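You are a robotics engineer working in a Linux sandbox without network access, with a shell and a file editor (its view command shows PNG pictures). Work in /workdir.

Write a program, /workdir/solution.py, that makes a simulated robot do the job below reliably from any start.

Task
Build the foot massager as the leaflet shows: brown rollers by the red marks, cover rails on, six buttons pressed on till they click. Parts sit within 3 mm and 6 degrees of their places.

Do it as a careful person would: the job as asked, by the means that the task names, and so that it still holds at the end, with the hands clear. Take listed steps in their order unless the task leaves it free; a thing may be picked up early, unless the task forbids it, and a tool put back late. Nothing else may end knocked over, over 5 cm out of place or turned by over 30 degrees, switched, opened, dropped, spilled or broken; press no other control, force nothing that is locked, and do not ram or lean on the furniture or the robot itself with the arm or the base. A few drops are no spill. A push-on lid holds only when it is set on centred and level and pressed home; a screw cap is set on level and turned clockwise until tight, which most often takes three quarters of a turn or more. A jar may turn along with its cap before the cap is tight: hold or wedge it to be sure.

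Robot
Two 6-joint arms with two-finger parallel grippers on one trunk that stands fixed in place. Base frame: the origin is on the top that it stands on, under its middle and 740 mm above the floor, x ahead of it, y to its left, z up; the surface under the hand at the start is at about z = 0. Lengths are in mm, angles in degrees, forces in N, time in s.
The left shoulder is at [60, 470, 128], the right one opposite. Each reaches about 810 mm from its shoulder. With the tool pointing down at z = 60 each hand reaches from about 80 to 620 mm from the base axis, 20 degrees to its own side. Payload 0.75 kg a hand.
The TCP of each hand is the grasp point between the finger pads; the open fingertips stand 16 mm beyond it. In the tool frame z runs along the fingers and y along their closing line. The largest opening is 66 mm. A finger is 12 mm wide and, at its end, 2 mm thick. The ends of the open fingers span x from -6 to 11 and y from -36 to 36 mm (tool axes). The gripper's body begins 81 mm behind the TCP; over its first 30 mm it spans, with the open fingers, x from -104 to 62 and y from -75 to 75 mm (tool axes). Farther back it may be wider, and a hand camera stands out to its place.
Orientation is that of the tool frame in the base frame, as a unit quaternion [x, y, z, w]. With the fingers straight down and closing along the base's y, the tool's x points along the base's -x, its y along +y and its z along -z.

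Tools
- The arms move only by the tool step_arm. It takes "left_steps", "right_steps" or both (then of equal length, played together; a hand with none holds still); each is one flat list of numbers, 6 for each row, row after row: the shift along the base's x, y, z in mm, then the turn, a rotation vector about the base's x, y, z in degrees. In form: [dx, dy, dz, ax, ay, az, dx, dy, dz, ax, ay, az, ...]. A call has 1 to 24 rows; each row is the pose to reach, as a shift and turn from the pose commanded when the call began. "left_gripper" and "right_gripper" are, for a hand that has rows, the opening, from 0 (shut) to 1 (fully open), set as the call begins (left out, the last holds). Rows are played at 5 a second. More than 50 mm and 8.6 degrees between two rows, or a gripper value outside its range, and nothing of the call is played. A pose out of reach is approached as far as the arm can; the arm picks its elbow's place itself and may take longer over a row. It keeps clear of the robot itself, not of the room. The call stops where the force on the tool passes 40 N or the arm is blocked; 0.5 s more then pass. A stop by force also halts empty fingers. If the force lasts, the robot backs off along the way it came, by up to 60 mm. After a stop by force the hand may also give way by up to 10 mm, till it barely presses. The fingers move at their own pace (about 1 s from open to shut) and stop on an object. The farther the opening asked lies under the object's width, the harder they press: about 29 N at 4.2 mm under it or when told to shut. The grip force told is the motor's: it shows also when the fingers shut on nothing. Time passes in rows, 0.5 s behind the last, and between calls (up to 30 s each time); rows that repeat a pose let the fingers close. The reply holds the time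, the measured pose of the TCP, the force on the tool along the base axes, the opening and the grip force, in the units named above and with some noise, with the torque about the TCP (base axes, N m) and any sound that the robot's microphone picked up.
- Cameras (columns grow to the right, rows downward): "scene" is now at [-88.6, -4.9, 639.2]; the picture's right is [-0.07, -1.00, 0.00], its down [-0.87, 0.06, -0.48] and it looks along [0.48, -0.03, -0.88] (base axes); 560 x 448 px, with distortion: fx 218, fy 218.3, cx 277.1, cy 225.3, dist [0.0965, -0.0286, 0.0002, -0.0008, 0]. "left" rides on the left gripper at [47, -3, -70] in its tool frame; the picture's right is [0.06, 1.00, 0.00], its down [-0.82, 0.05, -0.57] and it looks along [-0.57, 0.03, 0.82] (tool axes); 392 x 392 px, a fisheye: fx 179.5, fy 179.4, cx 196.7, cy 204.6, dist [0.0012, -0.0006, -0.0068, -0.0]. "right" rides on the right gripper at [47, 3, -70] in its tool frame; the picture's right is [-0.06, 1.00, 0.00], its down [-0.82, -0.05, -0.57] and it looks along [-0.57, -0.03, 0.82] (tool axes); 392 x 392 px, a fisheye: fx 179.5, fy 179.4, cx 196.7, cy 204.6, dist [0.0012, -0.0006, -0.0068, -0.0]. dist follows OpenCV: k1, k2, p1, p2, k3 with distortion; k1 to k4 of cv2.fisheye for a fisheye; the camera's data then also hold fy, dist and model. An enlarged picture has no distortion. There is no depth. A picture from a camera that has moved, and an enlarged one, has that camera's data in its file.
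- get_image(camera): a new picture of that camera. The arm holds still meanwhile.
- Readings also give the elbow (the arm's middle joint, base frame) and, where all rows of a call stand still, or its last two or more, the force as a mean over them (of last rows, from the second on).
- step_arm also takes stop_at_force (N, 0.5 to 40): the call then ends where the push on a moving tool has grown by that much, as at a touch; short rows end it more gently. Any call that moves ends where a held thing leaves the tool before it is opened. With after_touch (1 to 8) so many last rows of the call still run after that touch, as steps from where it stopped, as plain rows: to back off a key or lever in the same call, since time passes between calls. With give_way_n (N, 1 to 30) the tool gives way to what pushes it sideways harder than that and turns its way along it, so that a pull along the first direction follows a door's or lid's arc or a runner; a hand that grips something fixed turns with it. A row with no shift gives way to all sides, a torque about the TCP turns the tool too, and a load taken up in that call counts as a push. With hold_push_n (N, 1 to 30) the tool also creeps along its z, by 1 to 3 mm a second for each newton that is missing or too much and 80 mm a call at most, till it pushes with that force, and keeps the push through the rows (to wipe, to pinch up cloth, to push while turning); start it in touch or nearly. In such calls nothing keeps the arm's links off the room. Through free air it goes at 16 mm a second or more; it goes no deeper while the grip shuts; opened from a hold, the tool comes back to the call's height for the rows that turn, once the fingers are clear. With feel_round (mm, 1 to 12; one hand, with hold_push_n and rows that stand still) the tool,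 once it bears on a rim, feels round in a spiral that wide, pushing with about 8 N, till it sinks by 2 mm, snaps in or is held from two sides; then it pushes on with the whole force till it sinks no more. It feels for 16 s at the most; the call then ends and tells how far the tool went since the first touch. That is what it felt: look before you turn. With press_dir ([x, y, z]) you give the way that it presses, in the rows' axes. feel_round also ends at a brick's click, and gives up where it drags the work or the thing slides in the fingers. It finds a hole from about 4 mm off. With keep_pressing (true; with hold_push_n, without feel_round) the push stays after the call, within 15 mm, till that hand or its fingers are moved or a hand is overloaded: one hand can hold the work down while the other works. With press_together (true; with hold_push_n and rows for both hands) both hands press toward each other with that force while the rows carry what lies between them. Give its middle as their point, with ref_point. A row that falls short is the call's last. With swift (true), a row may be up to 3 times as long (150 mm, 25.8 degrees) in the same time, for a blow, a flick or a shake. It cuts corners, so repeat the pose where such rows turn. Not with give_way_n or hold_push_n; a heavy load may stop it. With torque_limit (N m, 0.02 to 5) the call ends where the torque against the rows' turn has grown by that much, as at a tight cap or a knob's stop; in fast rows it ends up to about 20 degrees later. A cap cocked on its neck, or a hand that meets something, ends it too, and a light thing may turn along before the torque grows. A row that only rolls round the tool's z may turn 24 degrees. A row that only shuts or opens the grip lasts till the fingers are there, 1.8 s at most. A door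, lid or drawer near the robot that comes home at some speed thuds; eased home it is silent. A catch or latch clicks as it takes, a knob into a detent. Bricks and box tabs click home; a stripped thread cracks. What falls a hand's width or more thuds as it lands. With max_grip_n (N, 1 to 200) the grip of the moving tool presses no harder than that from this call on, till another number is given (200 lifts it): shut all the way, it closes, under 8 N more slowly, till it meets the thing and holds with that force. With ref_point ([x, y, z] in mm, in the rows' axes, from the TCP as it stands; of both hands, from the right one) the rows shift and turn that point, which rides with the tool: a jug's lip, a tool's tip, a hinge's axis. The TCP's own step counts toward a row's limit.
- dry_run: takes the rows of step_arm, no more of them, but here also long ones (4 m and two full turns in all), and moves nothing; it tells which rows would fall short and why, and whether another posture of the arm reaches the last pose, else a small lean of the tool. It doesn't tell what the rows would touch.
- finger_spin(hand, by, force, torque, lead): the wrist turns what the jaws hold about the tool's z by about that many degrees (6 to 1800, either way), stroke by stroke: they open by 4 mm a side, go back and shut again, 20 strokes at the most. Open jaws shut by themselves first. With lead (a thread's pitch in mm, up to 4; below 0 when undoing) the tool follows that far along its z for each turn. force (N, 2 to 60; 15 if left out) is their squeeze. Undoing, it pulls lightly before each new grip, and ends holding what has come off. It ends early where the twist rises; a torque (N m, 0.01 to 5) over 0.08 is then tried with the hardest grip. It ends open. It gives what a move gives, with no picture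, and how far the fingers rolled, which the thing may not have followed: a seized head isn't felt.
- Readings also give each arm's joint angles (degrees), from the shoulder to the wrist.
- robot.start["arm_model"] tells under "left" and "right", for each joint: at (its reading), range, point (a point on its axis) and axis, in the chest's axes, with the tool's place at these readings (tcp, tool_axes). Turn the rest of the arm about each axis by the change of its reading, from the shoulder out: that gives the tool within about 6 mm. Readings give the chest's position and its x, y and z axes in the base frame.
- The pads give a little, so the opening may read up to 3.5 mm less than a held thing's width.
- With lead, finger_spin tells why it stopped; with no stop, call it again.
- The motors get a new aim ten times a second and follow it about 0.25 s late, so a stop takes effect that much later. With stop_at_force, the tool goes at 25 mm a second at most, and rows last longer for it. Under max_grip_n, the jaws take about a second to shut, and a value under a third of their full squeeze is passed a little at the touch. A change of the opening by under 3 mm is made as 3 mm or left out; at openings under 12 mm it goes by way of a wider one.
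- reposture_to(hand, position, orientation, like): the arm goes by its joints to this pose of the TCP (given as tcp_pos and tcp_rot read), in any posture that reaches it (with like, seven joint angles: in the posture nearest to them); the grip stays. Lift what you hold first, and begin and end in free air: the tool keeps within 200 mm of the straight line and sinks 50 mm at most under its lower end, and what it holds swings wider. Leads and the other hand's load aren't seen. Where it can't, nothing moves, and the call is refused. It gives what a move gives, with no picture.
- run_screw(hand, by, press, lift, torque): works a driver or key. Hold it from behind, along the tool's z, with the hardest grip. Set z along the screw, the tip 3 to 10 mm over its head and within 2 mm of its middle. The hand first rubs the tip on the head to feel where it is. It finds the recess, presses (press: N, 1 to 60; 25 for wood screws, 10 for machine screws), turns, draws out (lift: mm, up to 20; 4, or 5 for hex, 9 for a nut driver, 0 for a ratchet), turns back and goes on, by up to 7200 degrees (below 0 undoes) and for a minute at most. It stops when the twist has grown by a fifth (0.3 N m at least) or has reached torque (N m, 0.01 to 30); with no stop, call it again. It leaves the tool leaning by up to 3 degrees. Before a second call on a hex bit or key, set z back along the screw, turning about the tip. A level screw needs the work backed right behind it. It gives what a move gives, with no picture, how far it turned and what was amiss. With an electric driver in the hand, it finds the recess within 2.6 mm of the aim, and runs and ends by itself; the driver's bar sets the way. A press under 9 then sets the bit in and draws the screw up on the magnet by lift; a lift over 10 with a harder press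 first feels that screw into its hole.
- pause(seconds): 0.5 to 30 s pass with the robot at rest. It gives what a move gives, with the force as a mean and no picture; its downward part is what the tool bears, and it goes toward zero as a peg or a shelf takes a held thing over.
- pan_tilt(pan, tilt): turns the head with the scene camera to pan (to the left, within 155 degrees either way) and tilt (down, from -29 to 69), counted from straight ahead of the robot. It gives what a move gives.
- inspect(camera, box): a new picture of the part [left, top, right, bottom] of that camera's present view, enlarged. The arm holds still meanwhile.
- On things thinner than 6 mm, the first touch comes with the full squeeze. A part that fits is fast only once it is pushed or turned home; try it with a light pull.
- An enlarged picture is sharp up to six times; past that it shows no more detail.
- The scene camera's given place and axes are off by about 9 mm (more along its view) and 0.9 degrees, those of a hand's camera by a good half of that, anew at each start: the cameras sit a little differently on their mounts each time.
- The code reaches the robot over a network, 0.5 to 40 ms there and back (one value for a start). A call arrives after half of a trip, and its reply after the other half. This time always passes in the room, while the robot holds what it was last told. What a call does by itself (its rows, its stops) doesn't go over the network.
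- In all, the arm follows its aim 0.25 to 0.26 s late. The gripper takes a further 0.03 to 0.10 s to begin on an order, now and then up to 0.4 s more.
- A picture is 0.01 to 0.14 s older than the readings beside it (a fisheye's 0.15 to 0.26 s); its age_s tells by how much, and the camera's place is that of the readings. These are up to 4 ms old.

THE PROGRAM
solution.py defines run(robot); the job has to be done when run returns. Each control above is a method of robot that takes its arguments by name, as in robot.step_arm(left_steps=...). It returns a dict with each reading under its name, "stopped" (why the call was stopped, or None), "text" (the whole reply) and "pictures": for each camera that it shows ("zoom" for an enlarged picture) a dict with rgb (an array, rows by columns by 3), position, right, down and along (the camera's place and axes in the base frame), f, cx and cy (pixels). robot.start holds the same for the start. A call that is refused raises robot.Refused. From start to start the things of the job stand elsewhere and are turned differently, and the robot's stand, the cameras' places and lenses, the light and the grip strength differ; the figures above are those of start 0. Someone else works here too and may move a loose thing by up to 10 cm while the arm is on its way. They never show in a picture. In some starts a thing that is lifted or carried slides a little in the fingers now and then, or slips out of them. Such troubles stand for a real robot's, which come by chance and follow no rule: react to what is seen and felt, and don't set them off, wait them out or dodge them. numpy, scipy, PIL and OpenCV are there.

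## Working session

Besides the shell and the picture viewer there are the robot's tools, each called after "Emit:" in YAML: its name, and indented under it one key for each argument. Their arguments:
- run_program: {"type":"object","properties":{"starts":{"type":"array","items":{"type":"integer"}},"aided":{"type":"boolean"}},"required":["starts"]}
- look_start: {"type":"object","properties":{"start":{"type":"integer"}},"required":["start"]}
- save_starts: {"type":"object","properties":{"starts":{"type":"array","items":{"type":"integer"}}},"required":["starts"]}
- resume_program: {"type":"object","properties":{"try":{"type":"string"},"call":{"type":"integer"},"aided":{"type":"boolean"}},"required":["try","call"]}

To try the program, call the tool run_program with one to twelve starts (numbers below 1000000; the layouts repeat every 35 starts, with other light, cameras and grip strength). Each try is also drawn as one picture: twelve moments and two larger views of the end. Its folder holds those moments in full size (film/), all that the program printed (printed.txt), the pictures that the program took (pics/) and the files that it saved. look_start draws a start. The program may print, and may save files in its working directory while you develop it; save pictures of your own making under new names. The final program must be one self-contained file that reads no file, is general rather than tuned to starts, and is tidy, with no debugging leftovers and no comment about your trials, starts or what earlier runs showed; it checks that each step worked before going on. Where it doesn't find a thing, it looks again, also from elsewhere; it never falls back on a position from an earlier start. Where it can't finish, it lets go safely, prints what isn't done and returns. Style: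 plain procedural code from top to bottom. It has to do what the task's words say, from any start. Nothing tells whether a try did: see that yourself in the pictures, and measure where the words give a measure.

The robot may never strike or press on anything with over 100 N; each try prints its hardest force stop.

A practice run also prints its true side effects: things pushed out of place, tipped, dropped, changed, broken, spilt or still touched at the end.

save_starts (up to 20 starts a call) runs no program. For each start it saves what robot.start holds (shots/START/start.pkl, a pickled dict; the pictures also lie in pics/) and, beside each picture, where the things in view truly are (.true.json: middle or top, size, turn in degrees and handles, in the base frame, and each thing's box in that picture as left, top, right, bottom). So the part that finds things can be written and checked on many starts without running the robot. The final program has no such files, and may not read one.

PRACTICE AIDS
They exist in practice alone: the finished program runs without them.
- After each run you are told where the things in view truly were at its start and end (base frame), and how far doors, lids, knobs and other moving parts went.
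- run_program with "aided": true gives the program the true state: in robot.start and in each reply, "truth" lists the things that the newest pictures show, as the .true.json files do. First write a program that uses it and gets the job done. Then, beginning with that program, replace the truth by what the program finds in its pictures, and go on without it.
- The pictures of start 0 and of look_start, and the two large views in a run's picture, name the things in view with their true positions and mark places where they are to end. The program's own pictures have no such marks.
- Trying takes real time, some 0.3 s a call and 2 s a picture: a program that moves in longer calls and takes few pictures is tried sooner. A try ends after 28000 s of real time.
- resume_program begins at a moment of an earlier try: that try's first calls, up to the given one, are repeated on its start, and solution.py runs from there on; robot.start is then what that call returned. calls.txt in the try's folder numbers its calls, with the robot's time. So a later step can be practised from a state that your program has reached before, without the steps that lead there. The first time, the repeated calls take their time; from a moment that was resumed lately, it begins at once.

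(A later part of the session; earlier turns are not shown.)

```bash
cd /workdir && cat src/30_edges.py src/40_arm.py
```

```text
# ---------------------------------------------------------------- fitting shapes to pictures

def told_camera(picture):
    U, _, V = np.linalg.svd(np.stack([picture["right"], picture["down"], picture["along"]], 1))
    return pose(U @ V, picture["position"])


def make_view(picture, camera):
    """A picture with its camera's pose, brought to a common brightness."""
    image = picture["rgb"].astype(np.float32)
    image *= 150 / max(np.percentile(image[::4, ::4].max(2), 80), 40)
    return dict(picture, pose=camera, image=cv2.GaussianBlur(image, (0, 0), 0.7), fields={})


def pixels(view, points):
    X = carry(inv(view["pose"]), points)
    x, y, z = X[..., 0], X[..., 1], X[..., 2]
    if view.get("model") == "fisheye":
        r = np.hypot(x, y) + 1e-9
        t = np.minimum(np.arctan2(r, z), 1.6)
        scale = t * np.polyval(np.r_[view["dist"][::-1], 1], t * t) / r
    else:
        scale = 1 / np.maximum(z, 1e-3)
        if view.get("model") == "radial":
            k1, k2, _, _, k3 = view["dist"]
            scale = scale * np.polyval([k3, k2, k1, 1], np.minimum((x * x + y * y) * scale ** 2, 3))
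    return np.stack([view["cx"] + view["f"] * scale * x, view["cy"] + view.get("fy", view["f"]) * scale * y], -1)


def sample(image, uv, how=cv2.INTER_LINEAR):
    return cv2.remap(image, uv.astype(np.float32), None, how, borderMode=cv2.BORDER_REPLICATE)


def in_picture(view, uv, margin=4):
    inside = ((uv > margin) & (uv < np.array(view["rgb"].shape[1::-1]) - margin)).all(-1)
    if view.get("model") == "fisheye":
        inside &= norm(uv - [view["cx"], view["cy"]], axis=-1) < view["f"]
    return inside


def hidden(points, eye, things, margin):
    """Which of the points lie behind the things, or within the margin of doing so."""
    rays, lengths, result = unit(eye - points), norm(eye - points, axis=1)[:, None], np.zeros(len(points), bool)
    steps = np.r_[np.geomspace(0.8, 30, 22), np.arange(33, 150, 3)] + max(margin, 0) * 2
    for thing in things:
        size, offset = thing_size(thing), thing["pose"][:3, 3] - points
        near = ~result & (norm(np.cross(offset, rays), axis=1) < size) & ((offset * rays).sum(1) > -size)
        if near.any():
            skipped = np.maximum(lengths[near] - 165, 0) * (norm(thing["pose"][:3, 3] - eye) < 125)
            march = points[near, None] + rays[near, None] * np.minimum(skipped + steps, lengths[near] - 10)[..., None]
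            result[near] = (distance(thing, march) < margin).any(1)
    return result


def visible_edges(view, thing, others):
    """The points of the thing's edges that the view shows, and the edges' directions. Its rails count to a frame."""
    eye, found = view["pose"][:3, 3], []
    pieces = [thing] + [dict(part, pose=thing["pose"] @ part["pose"]) for part in thing.get("parts", [])]
    for piece in pieces:
        if piece is thing or piece["kind"] == "rail":
            P, D = outline(piece, eye)
            X, D = carry(piece["pose"], P), D @ piece["pose"][:3, :3].T
            keep = in_picture(view, pixels(view, X))
            keep[keep] = ~hidden(X[keep], eye, [other for other in others if other is not thing], 1.0)
            keep[keep] = ~hidden(X[keep], eye, [other for other in pieces if other is not piece], 0.2)
            keep[keep] = ~hidden(X[keep], eye, [piece], -0.15)
            found.append((X[keep], D[keep]))
    X, D = (np.concatenate(part) for part in zip(*found))
    cells = np.round(pixels(view, X) / pixels_per_mm(view, thing["pose"]) / (0.8 if thing["kind"] == "button" else 1.2))
    _, spaced = np.unique(cells @ [1, 1e4], return_index=True)
    return carry(inv(thing["pose"]), X[spaced]), D[spaced] @ thing["pose"][:3, :3]


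def edge_motion(view, T, P, D):
    """Pixels of edge points, the edges' normals there, and how the pixels move when the pose T changes."""
    uv = pixels(view, carry(T, P))
    normal = unit(pixels(view, carry(T, P + 0.1 * D)) - uv)[:, ::-1] * [1, -1]
    return uv, normal, (pixels(view, carry(T @ twist(0.01 * np.eye(6)), P)) - uv) / 0.01


def pixels_per_mm(view, T):
    return view["f"] / norm(T[:3, 3] - view["pose"][:3, 3])


def find_edges(view, uv, normal, reach):
    """How far along each normal the likeliest edge lies, and whether there is one."""
    steps = np.arange(-np.ceil(reach) - 1, reach + 1.5, 0.5)
    track = uv[:, None] + steps[:, None] * normal[:, None]
    sideways = (normal[:, ::-1] * [1, -1])[:, None]
    colours = sum(sample(view["image"], track + k * sideways, cv2.INTER_CUBIC) for k in (-1, 0, 1)) / 3
    change = norm(colours[:, 2:] - colours[:, :-2], axis=2)
    before, here, after, steps = change[:, :-2], change[:, 1:-1], change[:, 2:], steps[2:-2]
    merit = ((here >= before) & (here > after)) * np.minimum(here, 25) * np.exp(-1.4 * (steps / reach) ** 2)
    best = np.arange(len(uv)), merit.argmax(1)
    bend = np.minimum(before[best] - 2 * here[best] + after[best], -1e-6)
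    return steps[best[1]] + 0.25 * (before[best] - after[best]) / bend, (merit[best] > 0) & (here[best] > 4)


def refine(views, thing, others, spread, reaches=(2.0, 1.2, 0.6)):
    """The thing, moved till its edges lie on those in the views, with the share of them that is found.

    The spread tells how far off the given pose may be, along and about the thing's own axes."""
    fit, x, doubt = dict(thing, share=0.0, count=0), np.zeros(6), np.diag(np.asarray(spread, float) ** -2)
    others = [other for other in others if other is not thing]
    for reach in reaches:
        rows, offsets, widths, total = [np.zeros((0, 6))], [[]], [[]], 0
        for view in views:
            P, D = visible_edges(view, fit, others)
            if len(P):
                uv, normal, motion = edge_motion(view, fit["pose"], P, D)
                span = max(2.0, reach * pixels_per_mm(view, fit["pose"]))
                offset, found = find_edges(view, uv, normal, span)
                rows.append((motion * normal).sum(2).T[found])
                offsets.append(offset[found])
                widths.append(np.full(found.sum(), span / 4))
                total += len(P)
        A, b, width = np.concatenate(rows), np.concatenate(offsets), np.concatenate(widths)
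        if len(b) < 10:
            return dict(fit, share=0.0, count=0)
        step = np.zeros(6)
        for _ in range(12):
            weight = 0.25 / (width ** 2 + (A @ step - b) ** 2)
            sureness = A.T @ (A * weight[:, None]) + doubt
            step = np.linalg.solve(sureness, A.T @ (weight * b) - doubt @ x)
        x, count = x + step, (abs(A @ step - b) < 1.6 * width).sum()
        fit.update(pose=fit["pose"] @ twist(step), share=count / total, count=count, sureness=sureness)
    return fit


def edge_field(view, blur):
    """For each pixel, which way an edge runs through it (the angle is doubled) and which way it gets redder."""
    if blur not in view["fields"]:
        image = cv2.GaussianBlur(view["image"], (0, 0), blur)
        gx, gy = cv2.Sobel(image, -1, 1, 0) * blur / 12, cv2.Sobel(image, -1, 0, 1) * blur / 12
        xx, xy, yy = (gx * gx).sum(2), (gx * gy).sum(2), (gy * gy).sum(2)
        tint = np.log((image[..., 0] + 6) / (image[..., 1] + 6))
        redder = np.stack([cv2.Sobel(tint, -1, 1, 0), cv2.Sobel(tint, -1, 0, 1)], 2) * blur / 8
        view["fields"][blur] = np.dstack([np.stack([xx - yy, 2 * xy], 2) / (xx + yy + 16)[..., None],
                                          redder / np.hypot(norm(redder, axis=2), 0.04)[..., None]])
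    return view["fields"][blur]


def expected_edges(view, thing, others, blur):
    """The view's edge field, and for the thing's edges their pixels, normals, motion, weight and the field due."""
    P, D = visible_edges(view, thing, others)
    uv, normal, motion = edge_motion(view, thing["pose"], P, D)
    X, roller = carry(thing["pose"], P), thing["kind"] in ROLLERS
    across = unit(np.cross(X - view["pose"][:3, 3], D @ thing["pose"][:3, :3].T))
    inwards = (distance(thing, X + 0.8 * across) < -0.1) * 1.0 - (distance(thing, X - 0.8 * across) < -0.1)
    inwards *= np.sign(((pixels(view, X + across) - uv) * normal).sum(1))
    inwards *= np.where(roller & (abs(P[:, 0]) > BODY_END + 0.5), REDNESS["axle"], REDNESS.get(thing["kind"], 0))
    wanted = np.c_[normal[:, 0] ** 2 - normal[:, 1] ** 2, 2 * normal[:, 0] * normal[:, 1], inwards[:, None] * normal]
    field = edge_field(view, max(1.25, np.round(4 * blur * pixels_per_mm(view, thing["pose"])) / 4))
    return field, uv, normal, motion, 1.0 + 3 * (roller & (abs(P[:, 0]) > BODY_END - 2)), wanted.astype(np.float32)


def match(field, uv, wanted):
    """How well the field at these pixels is as wanted. The right change of tint counts for it, a wrong one hardly."""
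    terms = sample(field, uv) * wanted
    return terms[..., 0] + terms[..., 1] + np.maximum(terms[..., 2] + terms[..., 3], -0.1)


def agreement(views, thing, others):
    """How well the views bear the thing's edges out: about 0 if not at all, and about 1 if well."""
    total, weights = 0.0, 10.0
    for view in views:
        field, uv, _, _, weight, wanted = expected_edges(view, thing, others, 0.35)
        if len(uv):
            total, weights = total + match(field, uv[None], wanted)[0] @ weight, weights + weight.sum()
    return total / weights


def locate(views, thing, others, spread):
    """The thing, moved to where its edges agree best with the views, by a search over the spread."""
    rng, spread, clues = np.random.default_rng(0), np.asarray(spread, float), []
    for view in views:
        field, uv, normal, motion, weight, wanted = expected_edges(view, thing, others, 0.7)
        if len(uv) >= 10:
            A = (motion * normal).sum(2).T * spread
            leverage = ((A @ inv(A.T @ A + 30 * len(A) ** 0.5 * np.eye(6))) * A).sum(1)
            shares = np.cumsum(weight * (leverage + 0.5 * leverage.mean()))
            chosen = np.searchsorted(shares, (np.arange(160) + 0.5) / 160 * shares[-1])
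            clues.append((field, uv[chosen], motion[:, chosen], wanted[chosen]))
    if not clues:
        return thing
    tries = rng.normal(size=(4000, 6)) * rng.choice([0.3, 1, 1], (4000, 1))
    for k in range(10):
        score = np.mean([match(field, uv + np.tensordot(tries * spread, motion, 1), wanted).mean(1)
                         for field, uv, motion, wanted in clues], 0) - 0.003 * (tries ** 2).sum(1)
        best = tries[np.argsort(-score)[:20]]
        tries = np.r_[best, np.repeat(best, 25, 0) + rng.normal(size=(500, 6)) * 0.35 * 0.75 ** k]
    return dict(thing, pose=thing["pose"] @ twist(best[0] * spread))


def fit_shape(views, rough, others, spread, reaches=(1.5, 1.0, 0.7)):
    """The thing as the views show it near the rough pose, with how well they bear it out."""
    thing = locate(views, locate(views, rough, others, spread), others, np.multiply(spread, 0.5))
    thing = refine(views, thing, others, spread, reaches)
    return dict(thing, agreement=agreement(views, thing, others))

# ---------------------------------------------------------------- the arms

def forward(arm, q):
    """The tool's pose, the wrist and the elbow at the joint angles q."""
    upper = about("z", q[..., 0]) @ about("y", q[..., 1])
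    elbow, fore = arm["shoulder"] + upper @ UPPER_ARM, upper @ about("y", q[..., 2])
    wrist = elbow + FOREARM * fore[..., 2]
    R = fore @ about("z", q[..., 3]) @ about("y", q[..., 4]) @ about("z", q[..., 5])
    return pose(R, wrist + WRIST_TO_TOOL * R[..., 2]), wrist, elbow


def inverse(arm, T):
    """The joint angles for the tool's pose T. Out of reach, the arm is stretched straight towards it."""
    d = T[..., :3, 3] - WRIST_TO_TOOL * T[..., :3, 2] - arm["shoulder"]
    upper, kink = norm(UPPER_ARM), np.degrees(np.arctan2(UPPER_ARM[0], UPPER_ARM[2]))
    bend = np.arccos(np.clip(((d * d).sum(-1) - upper ** 2 - FOREARM ** 2) / (2 * upper * FOREARM), -1, 1))
    lean = angle_between(d, UP) - np.degrees(np.arctan2(FOREARM * np.sin(bend), upper + FOREARM * np.cos(bend)))
    fore = about("z", heading(d)) @ about("y", lean + np.degrees(bend))
    M = np.swapaxes(fore, -1, -2) @ T[..., :3, :3]
    return np.stack([heading(d), lean - kink, np.degrees(bend) + kink, heading(M[..., 2]),
                     angle_between(M[..., 2], UP), heading(M[..., 2, :] * [-1, 1, 1])], -1)


def read_tool(reply, hand):
    return pose(Rotation.from_quat(reply[hand + "_tcp_rot"]).as_matrix(), reply[hand + "_tcp_pos"])


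def make_arm(start, hand):
    side = 1 if hand == "left" else -1
    arm = {"hand": hand, "side": side, "shoulder": np.multiply(SHOULDER, [1, side, 1]), "offsets": np.zeros(6),
           "lens": start["pictures"][hand],
           "told mount": inv(read_tool(start, hand)) @ told_camera(start["pictures"][hand]),
           "opening": start[hand + "_opening"], "held": None, "way": np.zeros(6), "parked": False,
           "clicked": False}
    arm["q"], arm["mount"] = inverse(arm, read_tool(start, hand)), arm["told mount"]
    arm["command"] = arm["q"] + SAG
    return arm


def tool_pose(arm, q=None):
    """Where the tool truly is at the joint readings q."""
    return forward(arm, (arm["q"] if q is None else q) + arm["offsets"])[0]


def readings_for(arm, tool):
    return inverse(arm, tool) - arm["offsets"]


def fingers(arm, tool=None):
    return {"kind": "fingers", "pose": tool_pose(arm) if tool is None else tool, "opening": arm["opening"]}


def held_part(arm, tool=None):
    """The part in the hand, with its pose in the room."""
    return dict(arm["held"], pose=(tool_pose(arm) if tool is None else tool) @ arm["held"]["pose"])


def strain(arm, tools):
    """How ill these poses of the tool suit the arm; infinite where it can't take them."""
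    q = readings_for(arm, tools)
    room = np.minimum(q - LOWEST, HIGHEST - q).min(-1)
    room = np.where(tools[..., 1, 3] * arm["side"] > -240, room, -1)
    return np.where(room > 0, 2 * np.exp(-abs(room) / 10) + (q[..., 3] / 70) ** 2, np.inf)


def send(robot, arm, commands, **options):
    """Leads the arm through these commands, which are given as joint angles. Gives the last reply."""
    hand, poses = arm["hand"], forward(arm, np.vstack([arm["command"], commands]))[0]
    for i in range(0, len(commands), 24):
        rows = gap(poses[i + 1:i + 25], poses[i])
        reply = robot.step_arm(**{hand + "_steps": rows.ravel().tolist()}, **options)
        arm.update(q=inverse(arm, read_tool(reply, hand)), command=commands[i + len(rows) - 1], parked=False,
                   opening=reply[hand + "_opening"], clicked=arm["clicked"] or "snap" in str(reply.get("heard")),
                   force=np.array(reply.get(hand + "_mean force", reply[hand + "_wrist_force"])))
        if reply["stopped"] or "hold_push_n" in options:
            arm["command"] = arm["q"] + SAG
            break
    return reply


def arc(start, end, count, lift=0):
    """Joint angles that ease from start to end, with the upper arm lifted by so much on the way."""
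    t = np.linspace(0, 1, count + 1)
    q = start + np.outer(0.3 * t + 0.35 * (1 - np.cos(np.pi * t)), end - start)
    q[:, 1] -= lift * 4 * t * (1 - t)
    return q


def glide(robot, arm, command, pace=8, lift=0, rest=2, **options):
    """Eases the command to these joint angles, by pace mm a row at the most, and lets the arm come to rest."""
    for count in itertools.count(2):
        commands = arc(arm["command"], command, count, lift)
        poses = forward(arm, commands)[0]
        steps = gap(poses[1:], poses[:-1])
        if norm(steps[:, :3], axis=1).max() < pace and norm(steps[:, 3:], axis=1).max() < 7.5:
            return send(robot, arm, np.vstack([commands[1:]] + [command] * rest), **options)


def reach(robot, arm, tool, pace=12, lift=0, **options):
    """Moves the tool to this pose, with the play of the joints allowed for. Tells whether it went unhindered."""
    q = readings_for(arm, tool)
    arm["way"] = np.where(abs(q - arm["q"]) > 0.15, np.sign(q - arm["q"]), arm["way"])
    if lift:
        arm["way"][1] = 1
    reply = glide(robot, arm, q + SAG + 0.7 * PLAY * arm["way"], pace, lift, **options)
    return not reply["stopped"]


def nudge(robot, arm, anchor, goal, weights):
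    """One small correction that brings the anchor, a pose fixed to the tool, nearer to the goal."""
    here = tool_pose(arm) @ anchor
    J = (gap(tool_pose(arm, arm["q"] + 0.01 * np.eye(6)) @ anchor, here) * weights / 0.01).T
    step = np.linalg.solve(J.T @ J + np.diag([0.8, 4, 2, 0.5, 0.5, 0.3]) ** 2, J.T @ (gap(goal, here) * weights))
    turns_back = (np.sign(step) != arm["way"]) & (abs(step) > 0.05)
    arm["way"] = np.where(turns_back, np.sign(step), arm["way"])
    return glide(robot, arm, arm["command"] + 0.8 * step + turns_back * arm["way"] * PLAY, 3)


def settle(robot, arm, anchor, goal, weights, tries=8):
    """Corrects the arm till the anchor's weighted error is under 1. Tells whether that came about."""
    for attempt in range(tries + 1):
        if norm(gap(goal, tool_pose(arm) @ anchor) * weights) < 1:
            return True
        if attempt == tries or norm(arm["force"]) > 14 or nudge(robot, arm, anchor, goal, np.divide(weights, weights[0]))["stopped"]:
            return False


def relax(robot, arm):
    """Takes the push off the arm."""
    glide(robot, arm, arm["q"] + SAG + np.clip(arm["command"] - arm["q"] - SAG, -PLAY, PLAY) / 2, 6, rest=1)


def set_fingers(robot, arm, opening):
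    send(robot, arm, np.tile(arm["command"], (5, 1)), **{arm["hand"] + "_gripper": min(opening / 66, 1.0)})
```

```bash
cd /workdir && cat src/50_survey.py src/60_room.py
```

```text
# ---------------------------------------------------------------- finding things by their colours

def colour_classes(colours, grey):
    """Which of the colours are those of the things of the job, given the table's grey."""
    L = np.log((colours + 4) / (grey + 4))
    chroma = L[..., [0, 2]] - L[..., [1]]
    hue, strength = heading(chroma), norm(chroma, axis=-1)
    warm = (strength > 0.16) & (hue > -85) & (hue < 15)
    dark = hue - 25 * L[..., 1] > -33
    red = warm & (chroma[..., 0] > 0.62) & (hue > -30)
    return {"wood": warm & ~dark, "brown": warm & dark & ~red & (L[..., 1] > -1.5), "red": red,
            "green": (strength > 0.25) & (abs(hue) > 165) | (strength > 0.25) & (hue < -110),
            "blue": (strength > 0.2) & (hue > 90) & (hue < 135),
            "pale blue": (strength > 0.15) & (hue > 126) & (hue < 165)}


def table_grey(colours):
    L = np.log(colours[colours.min(-1) > 0.6 * np.median(colours)] + 4)
    chroma, middle = L[:, [0, 2]] - L[:, [1]], np.array([0.05, 0.0])
    for radius in (0.2, 0.15, 0.1, 0.06):
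        near = norm(chroma - middle, axis=1) <= max(radius, norm(chroma - middle, axis=1).min())
        middle = np.median(chroma[near], 0)
    return np.exp(np.median(L[near], 0)) - 4


def top_view(views, height, leaflet):
    """The colour classes at the table's cells, where the views see them at this height."""
    cells = CELLS + height * UP
    colours, seen = np.zeros(cells.shape, np.float32), np.zeros(cells.shape[:2], bool)
    for view in views:
        uv = pixels(view, cells)
        inside = in_picture(view, uv, 1)
        colours[inside], seen = sample(view["rgb"].astype(np.float32), uv)[inside], seen | inside
    eye, P = carry(inv(leaflet["pose"]), views[0]["pose"][:3, 3]), carry(inv(leaflet["pose"]), cells)
    crossing = P + (eye - P) * (P[..., :1] / (P[..., :1] - eye[0]))
    seen &= ~((P[..., 0] > 0) & (abs(crossing[..., 1:]) < np.add(leaflet["half"][1:], 6)).all(-1))
    classes = colour_classes(colours, table_grey(colours[seen]))
    return {name: (mask & seen).astype(np.float32) for name, mask in classes.items()}


def footprint(half, yaw, offsets):
    """Which of the offsets lie in a turned rectangle, or in a disc where it has a single measure."""
    P = offsets @ about("z", yaw)[:2, :2]
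    return norm(P, axis=-1) < half[0] if len(half) == 1 else (abs(P) < half).all(-1)


def best_footprint(mask, half, step=6):
    """Where the mask fills such a footprint best and is empty around it: the score and the pose."""
    count = int((norm(half) + 14) / CELL) + 1
    offsets = grid(*[np.arange(-count, count + 1) * CELL] * 2).reshape(2 * count + 1, -1, 2)
    best = (-1, None)
    for yaw in range(0, 180 if len(half) == 2 else 1, step):
        core = footprint(half, yaw, offsets)
        rim = footprint(np.add(half, 13), yaw, offsets) & ~footprint(np.add(half, 4), yaw, offsets)
        score = cv2.filter2D(mask, -1, core / core.sum() - 0.6 * rim / rim.sum(), borderType=cv2.BORDER_CONSTANT)
        score = cv2.GaussianBlur(score, (0, 0), 1)
        if score.max() > best[0]:
            best = score.max(), pose(about("z", yaw), CELLS.reshape(-1, 3)[score.argmax()])
    return best


def covered(T, half):
    """Which of the table's cells lie in the footprint at T."""
    return footprint(half, heading(T[:3, 0]), CELLS[..., :2] - T[:2, 3])


def find_leaflet(view):
    """The leaflet is the bright board that leans behind the work."""
    half = np.array(LEAFLET_HALF, float)
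    rim = np.r_[grid([0], np.linspace(-0.9, 0.9, 12), [-1, 1]), grid([0], [-1, 1], np.linspace(-0.9, 0.9, 12))]
    inwards = -7.0 * np.trunc(rim)
    brightness = np.log(view["image"].sum(2) + 10)
    best = np.array([530.0, 0, 0, 32, 1])
    for ranges in ([np.arange(-90, 130, 6), np.arange(-220, 220, 6), np.arange(-15, 16, 3), [0], [0]],
                   [np.arange(-6, 7, 2)] * 2 + [np.arange(-2, 3), [-3, 0, 3], [-0.02, 0, 0.02]]):
        tries = best + grid(*ranges)
        T = pose(about("z", tries[:, 2]) @ about("y", tries[:, 3]) * tries[:, 4, None, None], tries[:, :3] * [1, 1, 0])
        inner, outer = (np.concatenate([sample(brightness, pixels(view, carry(piece, rim * half + half * UP + d)))
                                        for piece in np.array_split(T, 4)]) for d in (inwards, -inwards))
        best = tries[np.clip(inner - outer, -0.4, 0.4).mean(1).argmax()]
    T = pose(about("z", best[2]) @ about("y", best[3]), best[:3] * [1, 1, 0])
    return {"kind": "leaflet", "pose": T @ pose(p=half * [1, 0, 1]), "half": half}


def find_frame(top):
    """The frame's rough pose in a top view, or None."""
    score, T = best_footprint(top["wood"] + top["red"] + top["brown"] + top["green"], (126, 108), 4)
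    if score < 0.55:
        return None
    turns = T @ pose(about("z", [0, 90, 180, 270]))
    marks = [(top["red"][covered(turned @ pose(p=[0, -96, 0]), (95, 22))].sum()
              + top["brown"][covered(turned @ pose(p=[0, -68, 0]), (95, 22))].sum()) for turned in turns]
    return {"kind": "frame", "pose": turns[np.argmax(marks)]} if max(marks) > 300 / CELL ** 2 else None


def find_loose(top, frame, furnishings, eye):
    """The rough poses of the parts that lie beside the frame, from a top view at the height of a roller's axle."""
    free, parts = ~covered(frame["pose"], (130, 112)), []
    for kind, colour, half, count in (("rail", "wood", (104, 11), 3), ("ribbed", "wood", (43, 15), 4),
                                      ("green", "green", (43, 15), 2), ("smooth", "brown", (43, 15), 2),
                                      ("button", "brown", (10,), 6)):
        for _ in range(count):
            score, T = best_footprint(top[colour] * free, half, 3 if kind == "rail" else 9)
            if score < (0.62 if kind == "rail" else 0.45):
                break
            on_mat = any(thing["kind"] == "mat" and distance(thing, raised(T, 4)[:3, 3]) < 0 for thing in furnishings)
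            height = RESTING[kind] + 2 * MAT_HALF[2] * on_mat
            place = eye + (raised(T, 16)[:3, 3] - eye) * (eye[2] - height) / (eye[2] - 16)
            parts.append({"kind": kind, "pose": pose(T[:3, :3] @ UPRIGHT[kind], place)})
            free &= ~covered(T, np.add(half, 7))
    return parts


def opened(mask, size):
    """The mask without what is narrower than so many cells."""
    return cv2.morphologyEx(mask, cv2.MORPH_OPEN, np.ones((size, size)))


def find_furnishings(top):
    """The blue mats that the parts lie on, and the pale blue basket."""
    things, blue, pale = [], opened(top["blue"], 3), top["pale blue"] * (CELLS[..., 0] > 60)
    filled = np.maximum(blue, 0.6 * (top["wood"] + top["brown"] + top["green"])) * (1 - opened(pale, 9))
    for _ in range(2):
        score, T = best_footprint(filled, MAT_HALF[:2], 2)
        if score > 0.5 and blue[covered(T, MAT_HALF[:2])].mean() > 0.3:
            things.append({"kind": "mat", "pose": raised(T, MAT_HALF[2]), "half": MAT_HALF})
            for mask in (filled, pale):
                mask[covered(T, np.add(MAT_HALF[:2], 8))] = 0
    basket = CELLS[opened(pale, 9) > 0]
    if len(basket) > 300:
        low, high = np.percentile(basket, 0.5, axis=0) - 8, np.percentile(basket, 99.5, axis=0) + BASKET_HEIGHT * UP
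        things.append({"kind": "basket", "pose": pose(p=(low + high) / 2), "half": (high - low) / 2})
    return things
# ---------------------------------------------------------------- keeping clear

def make_seats():
    """The places of the parts in the frame's axes, step by step as the leaflet has them."""
    steps = [[(kind, pose(p=[side * WALLS[2] / 2, y, AXLE_HEIGHT])) for side in (-1, 1)]
             for kind, y in zip(ROWS, SLOTS)]
    steps.append([("rail", pose(about("z", 90), [x, 0, WALL_TOP + RAIL_HALF[2]])) for x in WALLS])
    steps.append([("button", pose(UPRIGHT["button"], [x, y, WALL_TOP + 2 * RAIL_HALF[2] + RESTING["button"]]))
                  for x, y in grid(WALLS, PEGS)])
    return [[{"kind": kind, "place": place, "filled": False} for kind, place in step] for step in steps]


def make_world(robot):
    arms = [make_arm(robot.start, hand) for hand in ("left", "right")]
    posts = [(-20, 0, 30, 700), (-20, 0, 55, 40)]
    posts += [(*arm["shoulder"][:2], radius, height) for arm in arms for radius, height in ((108, 25), (72, 190))]
    return {"robot": robot, "arms": arms, "steps": make_seats(), "frame": None, "loose": [], "furnishings": [],
            "scene error": np.eye(4), "troubles": [],
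            "posts": [{"kind": "post", "pose": pose(p=[x, y, height / 2]), "half": (radius, radius, height / 2)}
                      for x, y, radius, height in posts]}


def seated(world, seat):
    return {"kind": seat["kind"], "pose": world["frame"]["pose"] @ seat["place"]}


def assembly(world):
    """The frame and the parts that are on it."""
    if world["frame"] is None:
        return []
    return [world["frame"]] + [seated(world, seat) for step in world["steps"] for seat in step if seat["filled"]]


def everything(world):
    return world["posts"] + world["furnishings"] + world["loose"] + assembly(world)


def hand_points(opening):
    """Points on the fingers, the gripper and the wrist in the tool's axes, and the room that each needs."""
    x0, x1, y0, y1 = finger_section(back := np.array([0, 2.5, 5, 8, 12, 16, 21, 27, 34, 42, 51, 60]))
    finger = np.concatenate([np.stack([x0 + share * (x1 - x0), side * (opening / 2 + y), FINGERTIP - back], 1)
                             for share in (0, 0.5, 1) for y in (y0, y1) for side in (-1, 1)])
    body = np.r_[grid([-20, 25], np.linspace(-75, 75, 8), [-81, -110]), grid([35, 62], [-14, 14], [-57, -85]),
                 grid([-20, 25], np.multiply([-1, -0.5, 0.5, 1], opening / 2 + 36), [-55]),
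                 grid(np.linspace(-104, -25, 5), [-25, 0, 25], [-81, -135]),
                 grid([-45, 45], [-45, 45], [-130, -170, -210, -245])]
    return np.r_[finger, body], np.r_[1.0 + 0.1 * (FINGERTIP - finger[:, 2]), np.full(len(body), 9.0)]


def part_points(part):
    """Points along a part's axis, and the room that each needs."""
    length, radius = {"rail": (105, 13), "button": (0, 12)}.get(part["kind"], (53, 16))
    points = carry(part["pose"], grid(np.linspace(-length, length, 1 + length // 7), [0], [0]))
    return points, np.full(len(points), radius)


def clearance(points, room, things, floor=0.0):
    """How much more room than they need these points have, from the things and from the floor."""
    least = (points[..., 2] - room).min() - floor
    low, high = points.reshape(-1, 3).min(0), points.reshape(-1, 3).max(0)
    for thing in things:
        middle = thing["pose"][:3, 3]
        if norm(np.clip(middle, low, high) - middle) < thing_size(thing) + 40:
            least = min(least, (distance(thing, points) - room).min())
    return least


def load_points(arm, opening=None):
    """The points of the hand and of what it holds."""
    pieces = [hand_points(arm["opening"] if opening is None else opening)]
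    pieces += [part_points(arm["held"])] if arm["held"] else []
    return [np.concatenate(piece) for piece in zip(*pieces)]


def hovering(tool, points, room):
    """The tool's pose, raised till all its points are at travelling height."""
    return raised(tool, max(0.0, TRAVEL_HEIGHT - (carry(tool, points)[:, 2] - room).min()))


def travel(world, arm, tool, opening=None):
    """Takes the tool to this pose on an arc that keeps clear of everything, once the other arm is out of the way."""
    robot, (points, room) = world["robot"], load_points(arm, max(arm["opening"], opening or 0))
    for other in world["arms"]:
        if other is not arm and not other["parked"]:
            park(world, other)
    return fly(robot, arm, tool, points, room, everything(world), opening)


def fly(robot, arm, tool, points, room, things, opening=None):
    above = hovering(tool_pose(arm), points, room)
    if above[2, 3] > tool_pose(arm)[2, 3] + 8:
        reach(robot, arm, above, 20)
    goal, lifts = readings_for(arm, tool), (0, 5, 10, 16, 24, 34, 46)
    spare = [min(8, clearance(carry(tool_pose(arm, arc(arm["q"], goal, 24, lift)[2:-2]), points), room, things,
                              TRAVEL_HEIGHT - 20)) for lift in lifts]
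    options = {} if opening is None else {arm["hand"] + "_gripper": min(opening / 66, 1.0)}
    arrived = reach(robot, arm, tool, 40, lifts[np.argmax(spare)], **options)
    lag = arm["command"] - arm["q"] - SAG
    arm["command"] = arm["command"] - (lag - np.clip(lag, -1.2 * PLAY - 0.1, 1.2 * PLAY + 0.1))
    return arrived


def park(world, arm):
    """Takes the arm to its own side, where it hides nothing."""
    tool = pose(DOWN, np.multiply(PARK, [1, arm["side"], 1]))
    fly(world["robot"], arm, tool, *load_points(arm), everything(world))
    arm["parked"] = True


# ---------------------------------------------------------------- looking

def box_around(view, points, margin):
    uv, size = pixels(view, points).reshape(-1, 2), np.array(view["rgb"].shape[1::-1])
    return np.r_[np.clip(uv.min(0) - margin, 0, size - 24), np.clip(uv.max(0) + margin, 24, size)].astype(int).tolist()


def scene_view(world, points=None):
    """A picture from the head: the whole view, or these points enlarged."""
    if points is None:
        picture = world["robot"].get_image(camera="scene")["pictures"]["scene"]
    else:
        box = box_around(world["scene"], points, 2)
        picture = world["robot"].inspect(camera="scene", box=box)["pictures"]["zoom"]
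    return make_view(picture, world["scene error"] @ told_camera(picture))


def hand_view(world, arm, points=None):
    """A picture from the hand: the whole view, or these points enlarged."""
    robot, hand = world["robot"], arm["hand"]
    if points is None:
        picture = robot.get_image(camera=hand)["pictures"][hand]
    else:
        lens = dict(arm["lens"], pose=tool_pose(arm) @ arm["mount"])
        picture = robot.inspect(camera=hand, box=box_around(lens, points, 4))["pictures"]["zoom"]
    arm["q"] = inverse(arm, told_camera(picture) @ inv(arm["told mount"]))
    return make_view(picture, tool_pose(arm) @ arm["mount"])


def corners(thing, margin):
    """The corners of a box around the thing."""
    half = {"button": (10, 10, 10), "rail": RAIL_HALF, "frame": (124, 106, 30)}.get(thing["kind"], (53, 15, 15))
    middle = 30 * UP if thing["kind"] == "frame" else 0
    return carry(thing["pose"], middle + grid(*[(-1, 1)] * 3) * np.add(half, margin))


def fit_frame(world, views, rough, spread, others=()):
    """The frame as the views show it near the rough pose, or None."""
    parts = [{"kind": seat["kind"], "pose": seat["place"]} for step in world["steps"] for seat in step if seat["filled"]]
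    frame = fit_shape(views, dict(rough, parts=parts), others, spread, (2.5, 1.5, 0.8))
    return frame if frame["agreement"] > 0.3 and frame["share"] > 0.5 else None


def axle_evidence(view, roller):
    """Above zero where the view shows the bare metal of the nearer axle end just beyond the body, else below."""
    eye = carry(inv(roller["pose"]), view["pose"][:3, 3])
    line = [np.sign(eye[0]) * np.array([x, 0, 0]) + r * unit(eye * [0, 1, 1]) for x, r in ((41, 14), (50, AXLE_RADIUS))]
    uv = pixels(view, carry(roller["pose"], np.add(np.array(line)[:, None], grid(*[(-0.8, 0, 0.8)] * 3))))
    body, axle = np.log(np.median(sample(view["image"], uv), 1) + 6).std(1)
    return float(np.interp(axle / (body + 0.01), [0.4, 0.9], [1, -1])) if in_picture(view, uv).all() else 0.0


def with_merit(views, part):
    bonus = np.mean([axle_evidence(view, part) for view in views]) if part["kind"] in ROLLERS else 0
    return dict(part, merit=part["agreement"] + 0.1 * bonus)


def fit_part(views, rough, others, spread):
    """The part as the views show it near the rough pose. A roller is also tried one rib further each way."""
    fits = [fit_shape(views, rough, others, spread)]
    if rough["kind"] in RIBS and spread[0] > 2:
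        fits += [fit_shape(views, dict(rough, pose=fits[0]["pose"] @ pose(p=[x, 0, 0])), others, np.divide(spread, 2))
                 for x in np.multiply(RIBS[rough["kind"]], [-1, 1])]
    return max((with_merit(views, fit) for fit in fits), key=lambda fit: fit["merit"])


def hole_evidence(view, button):
    """Above zero where the view shows the dark hole as it should, below zero where it should but doesn't."""
    hole = carry(button["pose"], [-RESTING["button"], 0, 0])
    if angle_between(hole - view["pose"][:3, 3], button["pose"][:3, 0]) > 72:
        return 0.0
    inner, outer = (sample(view["image"], pixels(view, carry(button["pose"], circle([-9, 0, 0], r, "x", 12)[0]))[None])
                    for r in (2.2, 6.7))
    return float(np.interp(np.median(inner[..., 0]) / np.median(outer[..., 0]), [0.65, 0.85], [1, -1]))


def lies_flat(middle, things):
    """Whether a button there rests on the bare table or well on a mat, with nothing to lean on."""
    for thing in things:
        if thing["kind"] == "mat":
            if -2 < (abs(carry(inv(thing["pose"]), middle)) - MAT_HALF)[:2].max() < 16:
                return False
        elif distance(thing, middle) < 13:
            return False
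    return True


def fit_button(views, rough, others):
    """As fit_part, for a button that may stand or lie any way round. Only one that lies flat is known well."""
    rough = dict(rough, pose=pose(UPRIGHT["button"], rough["pose"][:3, 3]))
    middle = fit_part(views, rough, others, [6, 6, 6, 0.01, 0.01, 0.01])["pose"][:3, 3]
    flat = lies_flat(middle, others)
    axes = np.r_[grid([0], [-90, 90]), grid(np.arange(0, 360, 15), [0]), grid(np.arange(0, 360, 30), [-58, 58])]
    fits = []
    for yaw, slope in axes[:26] if flat else axes:
        part = dict(rough, pose=pose(about("z", yaw) @ about("y", slope), middle))
        singly = [(view, refine([view], part, others, [1.5] * 3 + [0.01] * 3, (4, 2.5, 1.5, 0.8))) for view in views]
        borne = np.mean([agreement([view], fit, others) for view, fit in singly])
        merit = borne + 0.4 * sum(hole_evidence(view, fit) for view, fit in singly) + 0.04 * (slope == -90)
        place = np.mean([fit["pose"][:3, 3] for _, fit in singly], 0)
        fits.append(dict(part, pose=pose(part["pose"][:3, :3], place), agreement=borne, merit=merit, flat=flat))
    return max(fits, key=lambda fit: fit["merit"])


def survey(world):
    """Looks the table over from the head, with the arms out of the way. Tells whether the frame is found."""
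    for arm in world["arms"]:
        if not arm["parked"]:
            park(world, arm)
    world["scene"] = scene_view(world)
    leaflet = find_leaflet(world["scene"])
    views = [world["scene"]] + [scene_view(world, grid(xs, ys, [0])) for xs in ((300, 690), (0, 340))
                                for ys in ((-510, 30), (-30, 510))]
    top = top_view(views, 16, leaflet)
    rough = find_frame(top)
    if rough is None:
        return False
    frame = fit_frame(world, [scene_view(world, corners(rough, 10))], rough, [5, 5, 8, 1, 1, 2])
    world.update(frame=frame or rough, leaflet=leaflet,
                 furnishings=[leaflet] + find_furnishings(top_view(views, 8, leaflet)))
    world["loose"] = find_loose(top, world["frame"], world["furnishings"], world["scene"]["pose"][:3, 3])
    return frame is not None


# ---------------------------------------------------------------- calibration

def find_mount(robot, arm):
    """Finds how the hand's camera sits, from the fingers in its picture."""
    view = make_view(robot.start["pictures"][arm["hand"]], arm["told mount"])
    hand = locate([view], fingers(arm, np.eye(4)), [], [5, 5, 5, 0.5, 0.5, 0.5])
    hand = refine([view], hand, [], [3, 3, 3, 0.5, 0.5, 0.7])
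    if hand["share"] > 0.5:
        arm["mount"] = inv(hand["pose"]) @ arm["told mount"]


def viewpoints(world, arm, target, tilts, ranges):
    """Poses of the tool, the easiest first, from which the hand's camera sees the target above the fingers."""
    yaw, tilt, way = grid(np.arange(0, 360, 15), tilts, ranges).T
    tools = pose(about("z", yaw) @ DOWN @ about("y", tilt))
    camera = tools @ arm["mount"]
    tools[:, :3, 3] = target - unit(camera[:, :3, 2] - 0.3 * camera[:, :3, 1]) * way[:, None] - camera[:, :3, 3]
    points, room = load_points(arm)
    costs = strain(arm, tools)
    return np.array([tools[k] for k in np.argsort(costs) if costs[k] < 1.5
                     and clearance(carry(tools[k], points), room, everything(world), TRAVEL_HEIGHT - 20) > 15])


def unlike(arm, tools, count):
    """So many of the tool's poses, as unlike each other as may be."""
    q, chosen = inverse(arm, tools) * [1, 1, 1, 0.5, 1, 0.25], [0]
    while len(chosen) < count:
        chosen.append(norm(q[:, None] - q[chosen], axis=2).min(1).argmax())
    return tools[sorted(chosen, key=lambda k: q[k, 5])]


def calibrate(world):
    """Finds the errors of the joints and of the cameras from views of the frame. Tells whether that worked."""
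    arms, before, sightings = world["arms"], world["frame"]["pose"], []
    for number, arm in enumerate(arms):
        for tool in unlike(arm, viewpoints(world, arm, before[:3, 3], (-20, 0, 20), (230, 280)), 6):
            travel(world, arm, tool)
            view = hand_view(world, arm)
            rough = find_frame(top_view([view], 16, world["leaflet"]))
            frame = rough and fit_frame(world, [view], rough, [6, 6, 10, 3, 3, 2], [fingers(arm)])
            if frame:
                sightings.append((number, arm["q"], inv(frame["pose"]) @ view["pose"]))
    if np.bincount([number for number, _, _ in sightings], minlength=2).min() < 3:
        return False
    if not survey(world) or norm(gap(world["frame"]["pose"], before)[[0, 1, 5]]) > 4:
        return False
    start = pose(about("z", heading(before[:3, 0])), before[:3, 3] * [1, 1, 0])

    def unpack(x):
        return moved(start, [x[0], x[1], 0, 0, 0, x[2]]), x[3:15].reshape(2, 6), x[15:].reshape(2, 6)

    def errors(x):
        frame, offsets, mounts = unpack(x)
        ahead, found = pose(p=100 * UP), []
        for number, q, camera in sightings:
            model = forward(arms[number], q + offsets[number])[0] @ arms[number]["mount"] @ twist(mounts[number])
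            found.append(gap(frame @ camera @ ahead, model @ ahead) * [1, 1, 1, 3, 3, 3])
        return np.r_[np.ravel(found), x[:3] / [15, 15, 2], offsets.ravel() / 4, (mounts / [0.6, 0.6, 0.6, 0.3, 0.3, 0.3]).ravel()]

    solution = least_squares(errors, least_squares(errors, np.zeros(27)).x, loss="soft_l1", f_scale=0.7)
    if np.median(abs(solution.fun[:6 * len(sightings)])) > 1:
        return False
    frame, offsets, mounts = unpack(solution.x)
    for arm, offset, mount in zip(arms, offsets, mounts):
        arm.update(offsets=offset, mount=arm["mount"] @ twist(mount))
    world["scene error"] = frame @ inv(world["frame"]["pose"]) @ world["scene error"]
    return survey(world)
```

```bash
cd /workdir && cat src/70_plan.py
```

```text
# ---------------------------------------------------------------- planning

def grips(kind):
    """Poses that such a part may have in the tool's axes, and what speaks against each."""
    pitches = np.arange(-180, 180, 7.5) if kind == "button" else np.arange(-37.5, 46, 7.5)
    pitch, depth, along = grid(pitches, DEPTHS[kind], (0, -2 * SLOTS[2]) if kind == "rail" else [0]).T
    places = np.stack([0 * pitch + FINGER_MIDDLE, 0 * pitch, depth], 1)
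    poses = pose(about("y", pitch) @ DOWN @ UPRIGHT[kind], places) @ pose(p=np.outer(-along, [1, 0, 0]))
    return poses, 0.4 * (depth - depth.min()) + 0.7 * (kind == "rail") * (along == 0)


def alike(kind, T):
    """The poses in which such a part looks just as it does at T."""
    rolls = about("x", [0] if kind == "rail" else np.arange(0, 360, 7.5))
    turns = pose(rolls if kind == "button" else np.r_[rolls, about("z", 180) @ rolls])
    return (T[..., None, :, :] @ turns).reshape(-1, 4, 4)


def effort(arm, tools):
    """What speaks against working with the tool in these poses."""
    tilt, slope = angle_between(tools[..., :3, 2], -UP), 90 - angle_between(tools[..., :3, 1], UP)
    cost = strain(arm, tools) + (tilt / 32) ** 2 + (slope / 18) ** 2 + 0.5 * strain(arm, raised(tools, 60))
    return np.where((tilt < 50) & (abs(slope) < 25), cost, np.inf)


def drawn_back(tool, way):
    """The tool's pose, drawn up by so much, square to its closing line."""
    return moved(tool, np.r_[way * unit(UP - tool[2, 1] * tool[:3, 1]), 0, 0, 0])


def easiest(arm, grip, goals, opening, things, overlap=0):
    """The cost and the number of the goal that the arm serves best with this grip, clear of the things."""
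    tools = goals @ inv(grip)
    costs, (points, room) = effort(arm, tools), hand_points(opening)
    for k in np.argsort(costs)[:16]:
        if costs[k] == np.inf:
            break
        path = np.array([drawn_back(tools[k], way) for way in (0, 12, 30)])
        if clearance(carry(path, points), room, things, overlap) > -overlap:
            return costs[k], k
    return np.inf, None


def seat_goals(world, seats):
    return alike(seats[0]["kind"], np.array([seated(world, seat)["pose"] for seat in seats]))


def ways_down(kind, grip):
    """The tool's tilts at which the part may be set on the table, with the work that is then still left."""
    tilts = np.arange(-45, 36, 2.5)
    leaning = angle_between(DOWN @ about("y", tilts) @ grip[:3, 0], UP)
    if kind == "button":
        left = np.select([leaning < 18, abs(leaning - 88) < 17], [leaning / 30, 5 + abs(leaning - 88) / 30], 20)
    else:
        left = abs(leaning - 90) / 3
    return tilts, left + (tilts / 45) ** 2


def ready_to_fit(part):
    return part["kind"] != "button" or part["pose"][2, 0] > 0.995 and part.get("flat", True)


def fitting_effort(arm, kind, grip, goals):
    """What speaks against fitting a part with this grip. A button is aimed best when seen along its axis."""
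    if grip[2, 0 if kind == "button" else 2] > -0.6:
        return np.inf
    slant = angle_between(arm["mount"][:3, 3] - grip[:3, 3], grip[:3, 0]) if kind == "button" else 0
    return effort(arm, goals @ inv(grip)).min() + (slant / 15) ** 2


def plan(world, part, seats):
    """The best way to take the part: the arm, the grip, the opening and the part's pose that goes with it. Or None.

    Where there is little room, the fingers open less, and at the worst they brush past what is in the way."""
    kind, things = part["kind"], [thing for thing in everything(world) if thing is not part]
    (poses, costs), starts, goals = grips(kind), alike(kind, part["pose"]), seat_goals(world, seats)
    options, best = [], {"cost": np.inf}
    fitting = [[CARE * fitting_effort(arm, kind, grip, goals) for grip in poses] for arm in world["arms"]]
    relay = RELAY + min(np.min(fitting), 15)
    for arm, onwards in zip(world["arms"], fitting):
        for grip, cost, onward in zip(poses, costs + effort(arm, starts @ inv(poses)[:, None]).min(1), onwards):
            if cost < np.inf:
                options.append((cost + relay + ways_down(kind, grip)[1].min(), arm, grip, False))
                options += [(cost + onward, arm, grip, True)] if ready_to_fit(part) else []
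    for spare, overlap in SQUEEZES:
        for bound, arm, grip, direct in sorted(options, key=lambda option: option[0]):
            if bound >= best["cost"]:
                break
            cost, k = easiest(arm, grip, starts, WIDTHS[kind] + spare, things, overlap)
            cost += bound - effort(arm, starts @ inv(grip)).min()
            if direct and cost < best["cost"]:
                onward = easiest(arm, grip, goals, WIDTHS[kind] + 5, things)[0]
                cost += CARE * (onward - effort(arm, goals @ inv(grip)).min())
            if cost < best["cost"]:
                best = {"cost": cost, "arm": arm, "grip": grip, "pose": starts[k], "direct": direct}
        if "arm" in best:
            return dict(best, opening=WIDTHS[kind] + spare + 1, cost=best["cost"] + 11 - spare + overlap)
    return None


def underside(part):
    """The height of the part's lowest point."""
    T = part["pose"]
    if part["kind"] == "rail":
        return carry(T, grid(*[(-1, 1)] * 3) * RAIL_HALF)[:, 2].min()
    s, r = PROFILES[part["kind"]]
    if part["kind"] in ROLLERS:
        s, r = np.r_[s, -AXLE_END, AXLE_END], np.r_[r, AXLE_RADIUS, AXLE_RADIUS]
    return T[2, 3] + (s * T[2, 0] - r * norm(T[:2, 0])).min()


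def place_to_set_down(world, arm, seats):
    """A pose of the tool that sets its part on the bare table, where the work can best go on. Or None."""
    part, things, top = arm["held"], everything(world), top_view([scene_view(world)], 12, world["leaflet"])
    kind, (tilts, left) = part["kind"], ways_down(part["kind"], part["pose"])
    taken = opened(top["wood"] + top["brown"] + top["green"], 3)
    taken = np.r_[CELLS[taken > 0, :2][::3], [[0, 0]]]
    spots = grid(np.arange(50, 500, 20), np.arange(-420, 421, 20), [5])
    spots = spots[np.min([distance(thing, spots) for thing in things], 0) > 32] * [1, 1, 0]
    goals = seat_goals(world, seats)
    taker = min(world["arms"], key=lambda other: norm(goals[:, :3, 3] - other["shoulder"], axis=1).min())
    (points, room), found = hand_points(WIDTHS[kind] + 8), []
    for tilt, work in sorted(zip(tilts, left), key=lambda pair: pair[1])[:6]:
        tools = pose(about("z", np.arange(0, 360, 15)) @ DOWN @ about("y", tilt))
        height = 0.7 - underside(dict(part, pose=tools[0] @ part["pose"]))
        places = spots[:, None] + height * UP - (tools @ part["pose"])[:, :3, 3] * [1, 1, 0]
        tools = pose(tools[:, :3, :3], places).reshape(-1, 4, 4)
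        far = norm(tools[:, :3, 3] - (taker if work < 5 else arm)["shoulder"], axis=1)
        costs = work + effort(arm, tools) + ((far - 380) / 160) ** 2
        for k in np.argsort(costs)[:600]:
            laid = dict(part, pose=tools[k] @ part["pose"])
            if costs[k] == np.inf or len(found) >= 6:
                break
            body, girth = part_points(laid)
            if (all(norm(gap(tools[k], other)) > 70 for _, other in found)
                    and norm(body[:, None, :2] - taken, axis=2).min() > girth[0] + 12
                    and clearance(body, girth + 12, things, -50) > 0
                    and clearance(carry(tools[k], points), room, things, -2) > 0):
                onward = plan(world, at_rest(laid), seats) or {"cost": 100}
                found.append((work + effort(arm, tools[k]) + onward["cost"], tools[k]))
        if found:
            return min(found, key=lambda pair: pair[0])[1]
    return None


def at_rest(part):
    """The part as it lies once it is let go just over the table."""
    T, kind = part["pose"], part["kind"]
    if kind == "button" and T[2, 0] > 0.8:
        return {"kind": kind, "pose": pose(UPRIGHT[kind], [*T[:2, 3], RESTING[kind]])}
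    height = WIDTHS[kind] / 2 if kind == "button" else RESTING[kind]
    return {"kind": kind, "pose": pose(about("z", heading(T[:3, 0])), [*T[:2, 3], height])}
```

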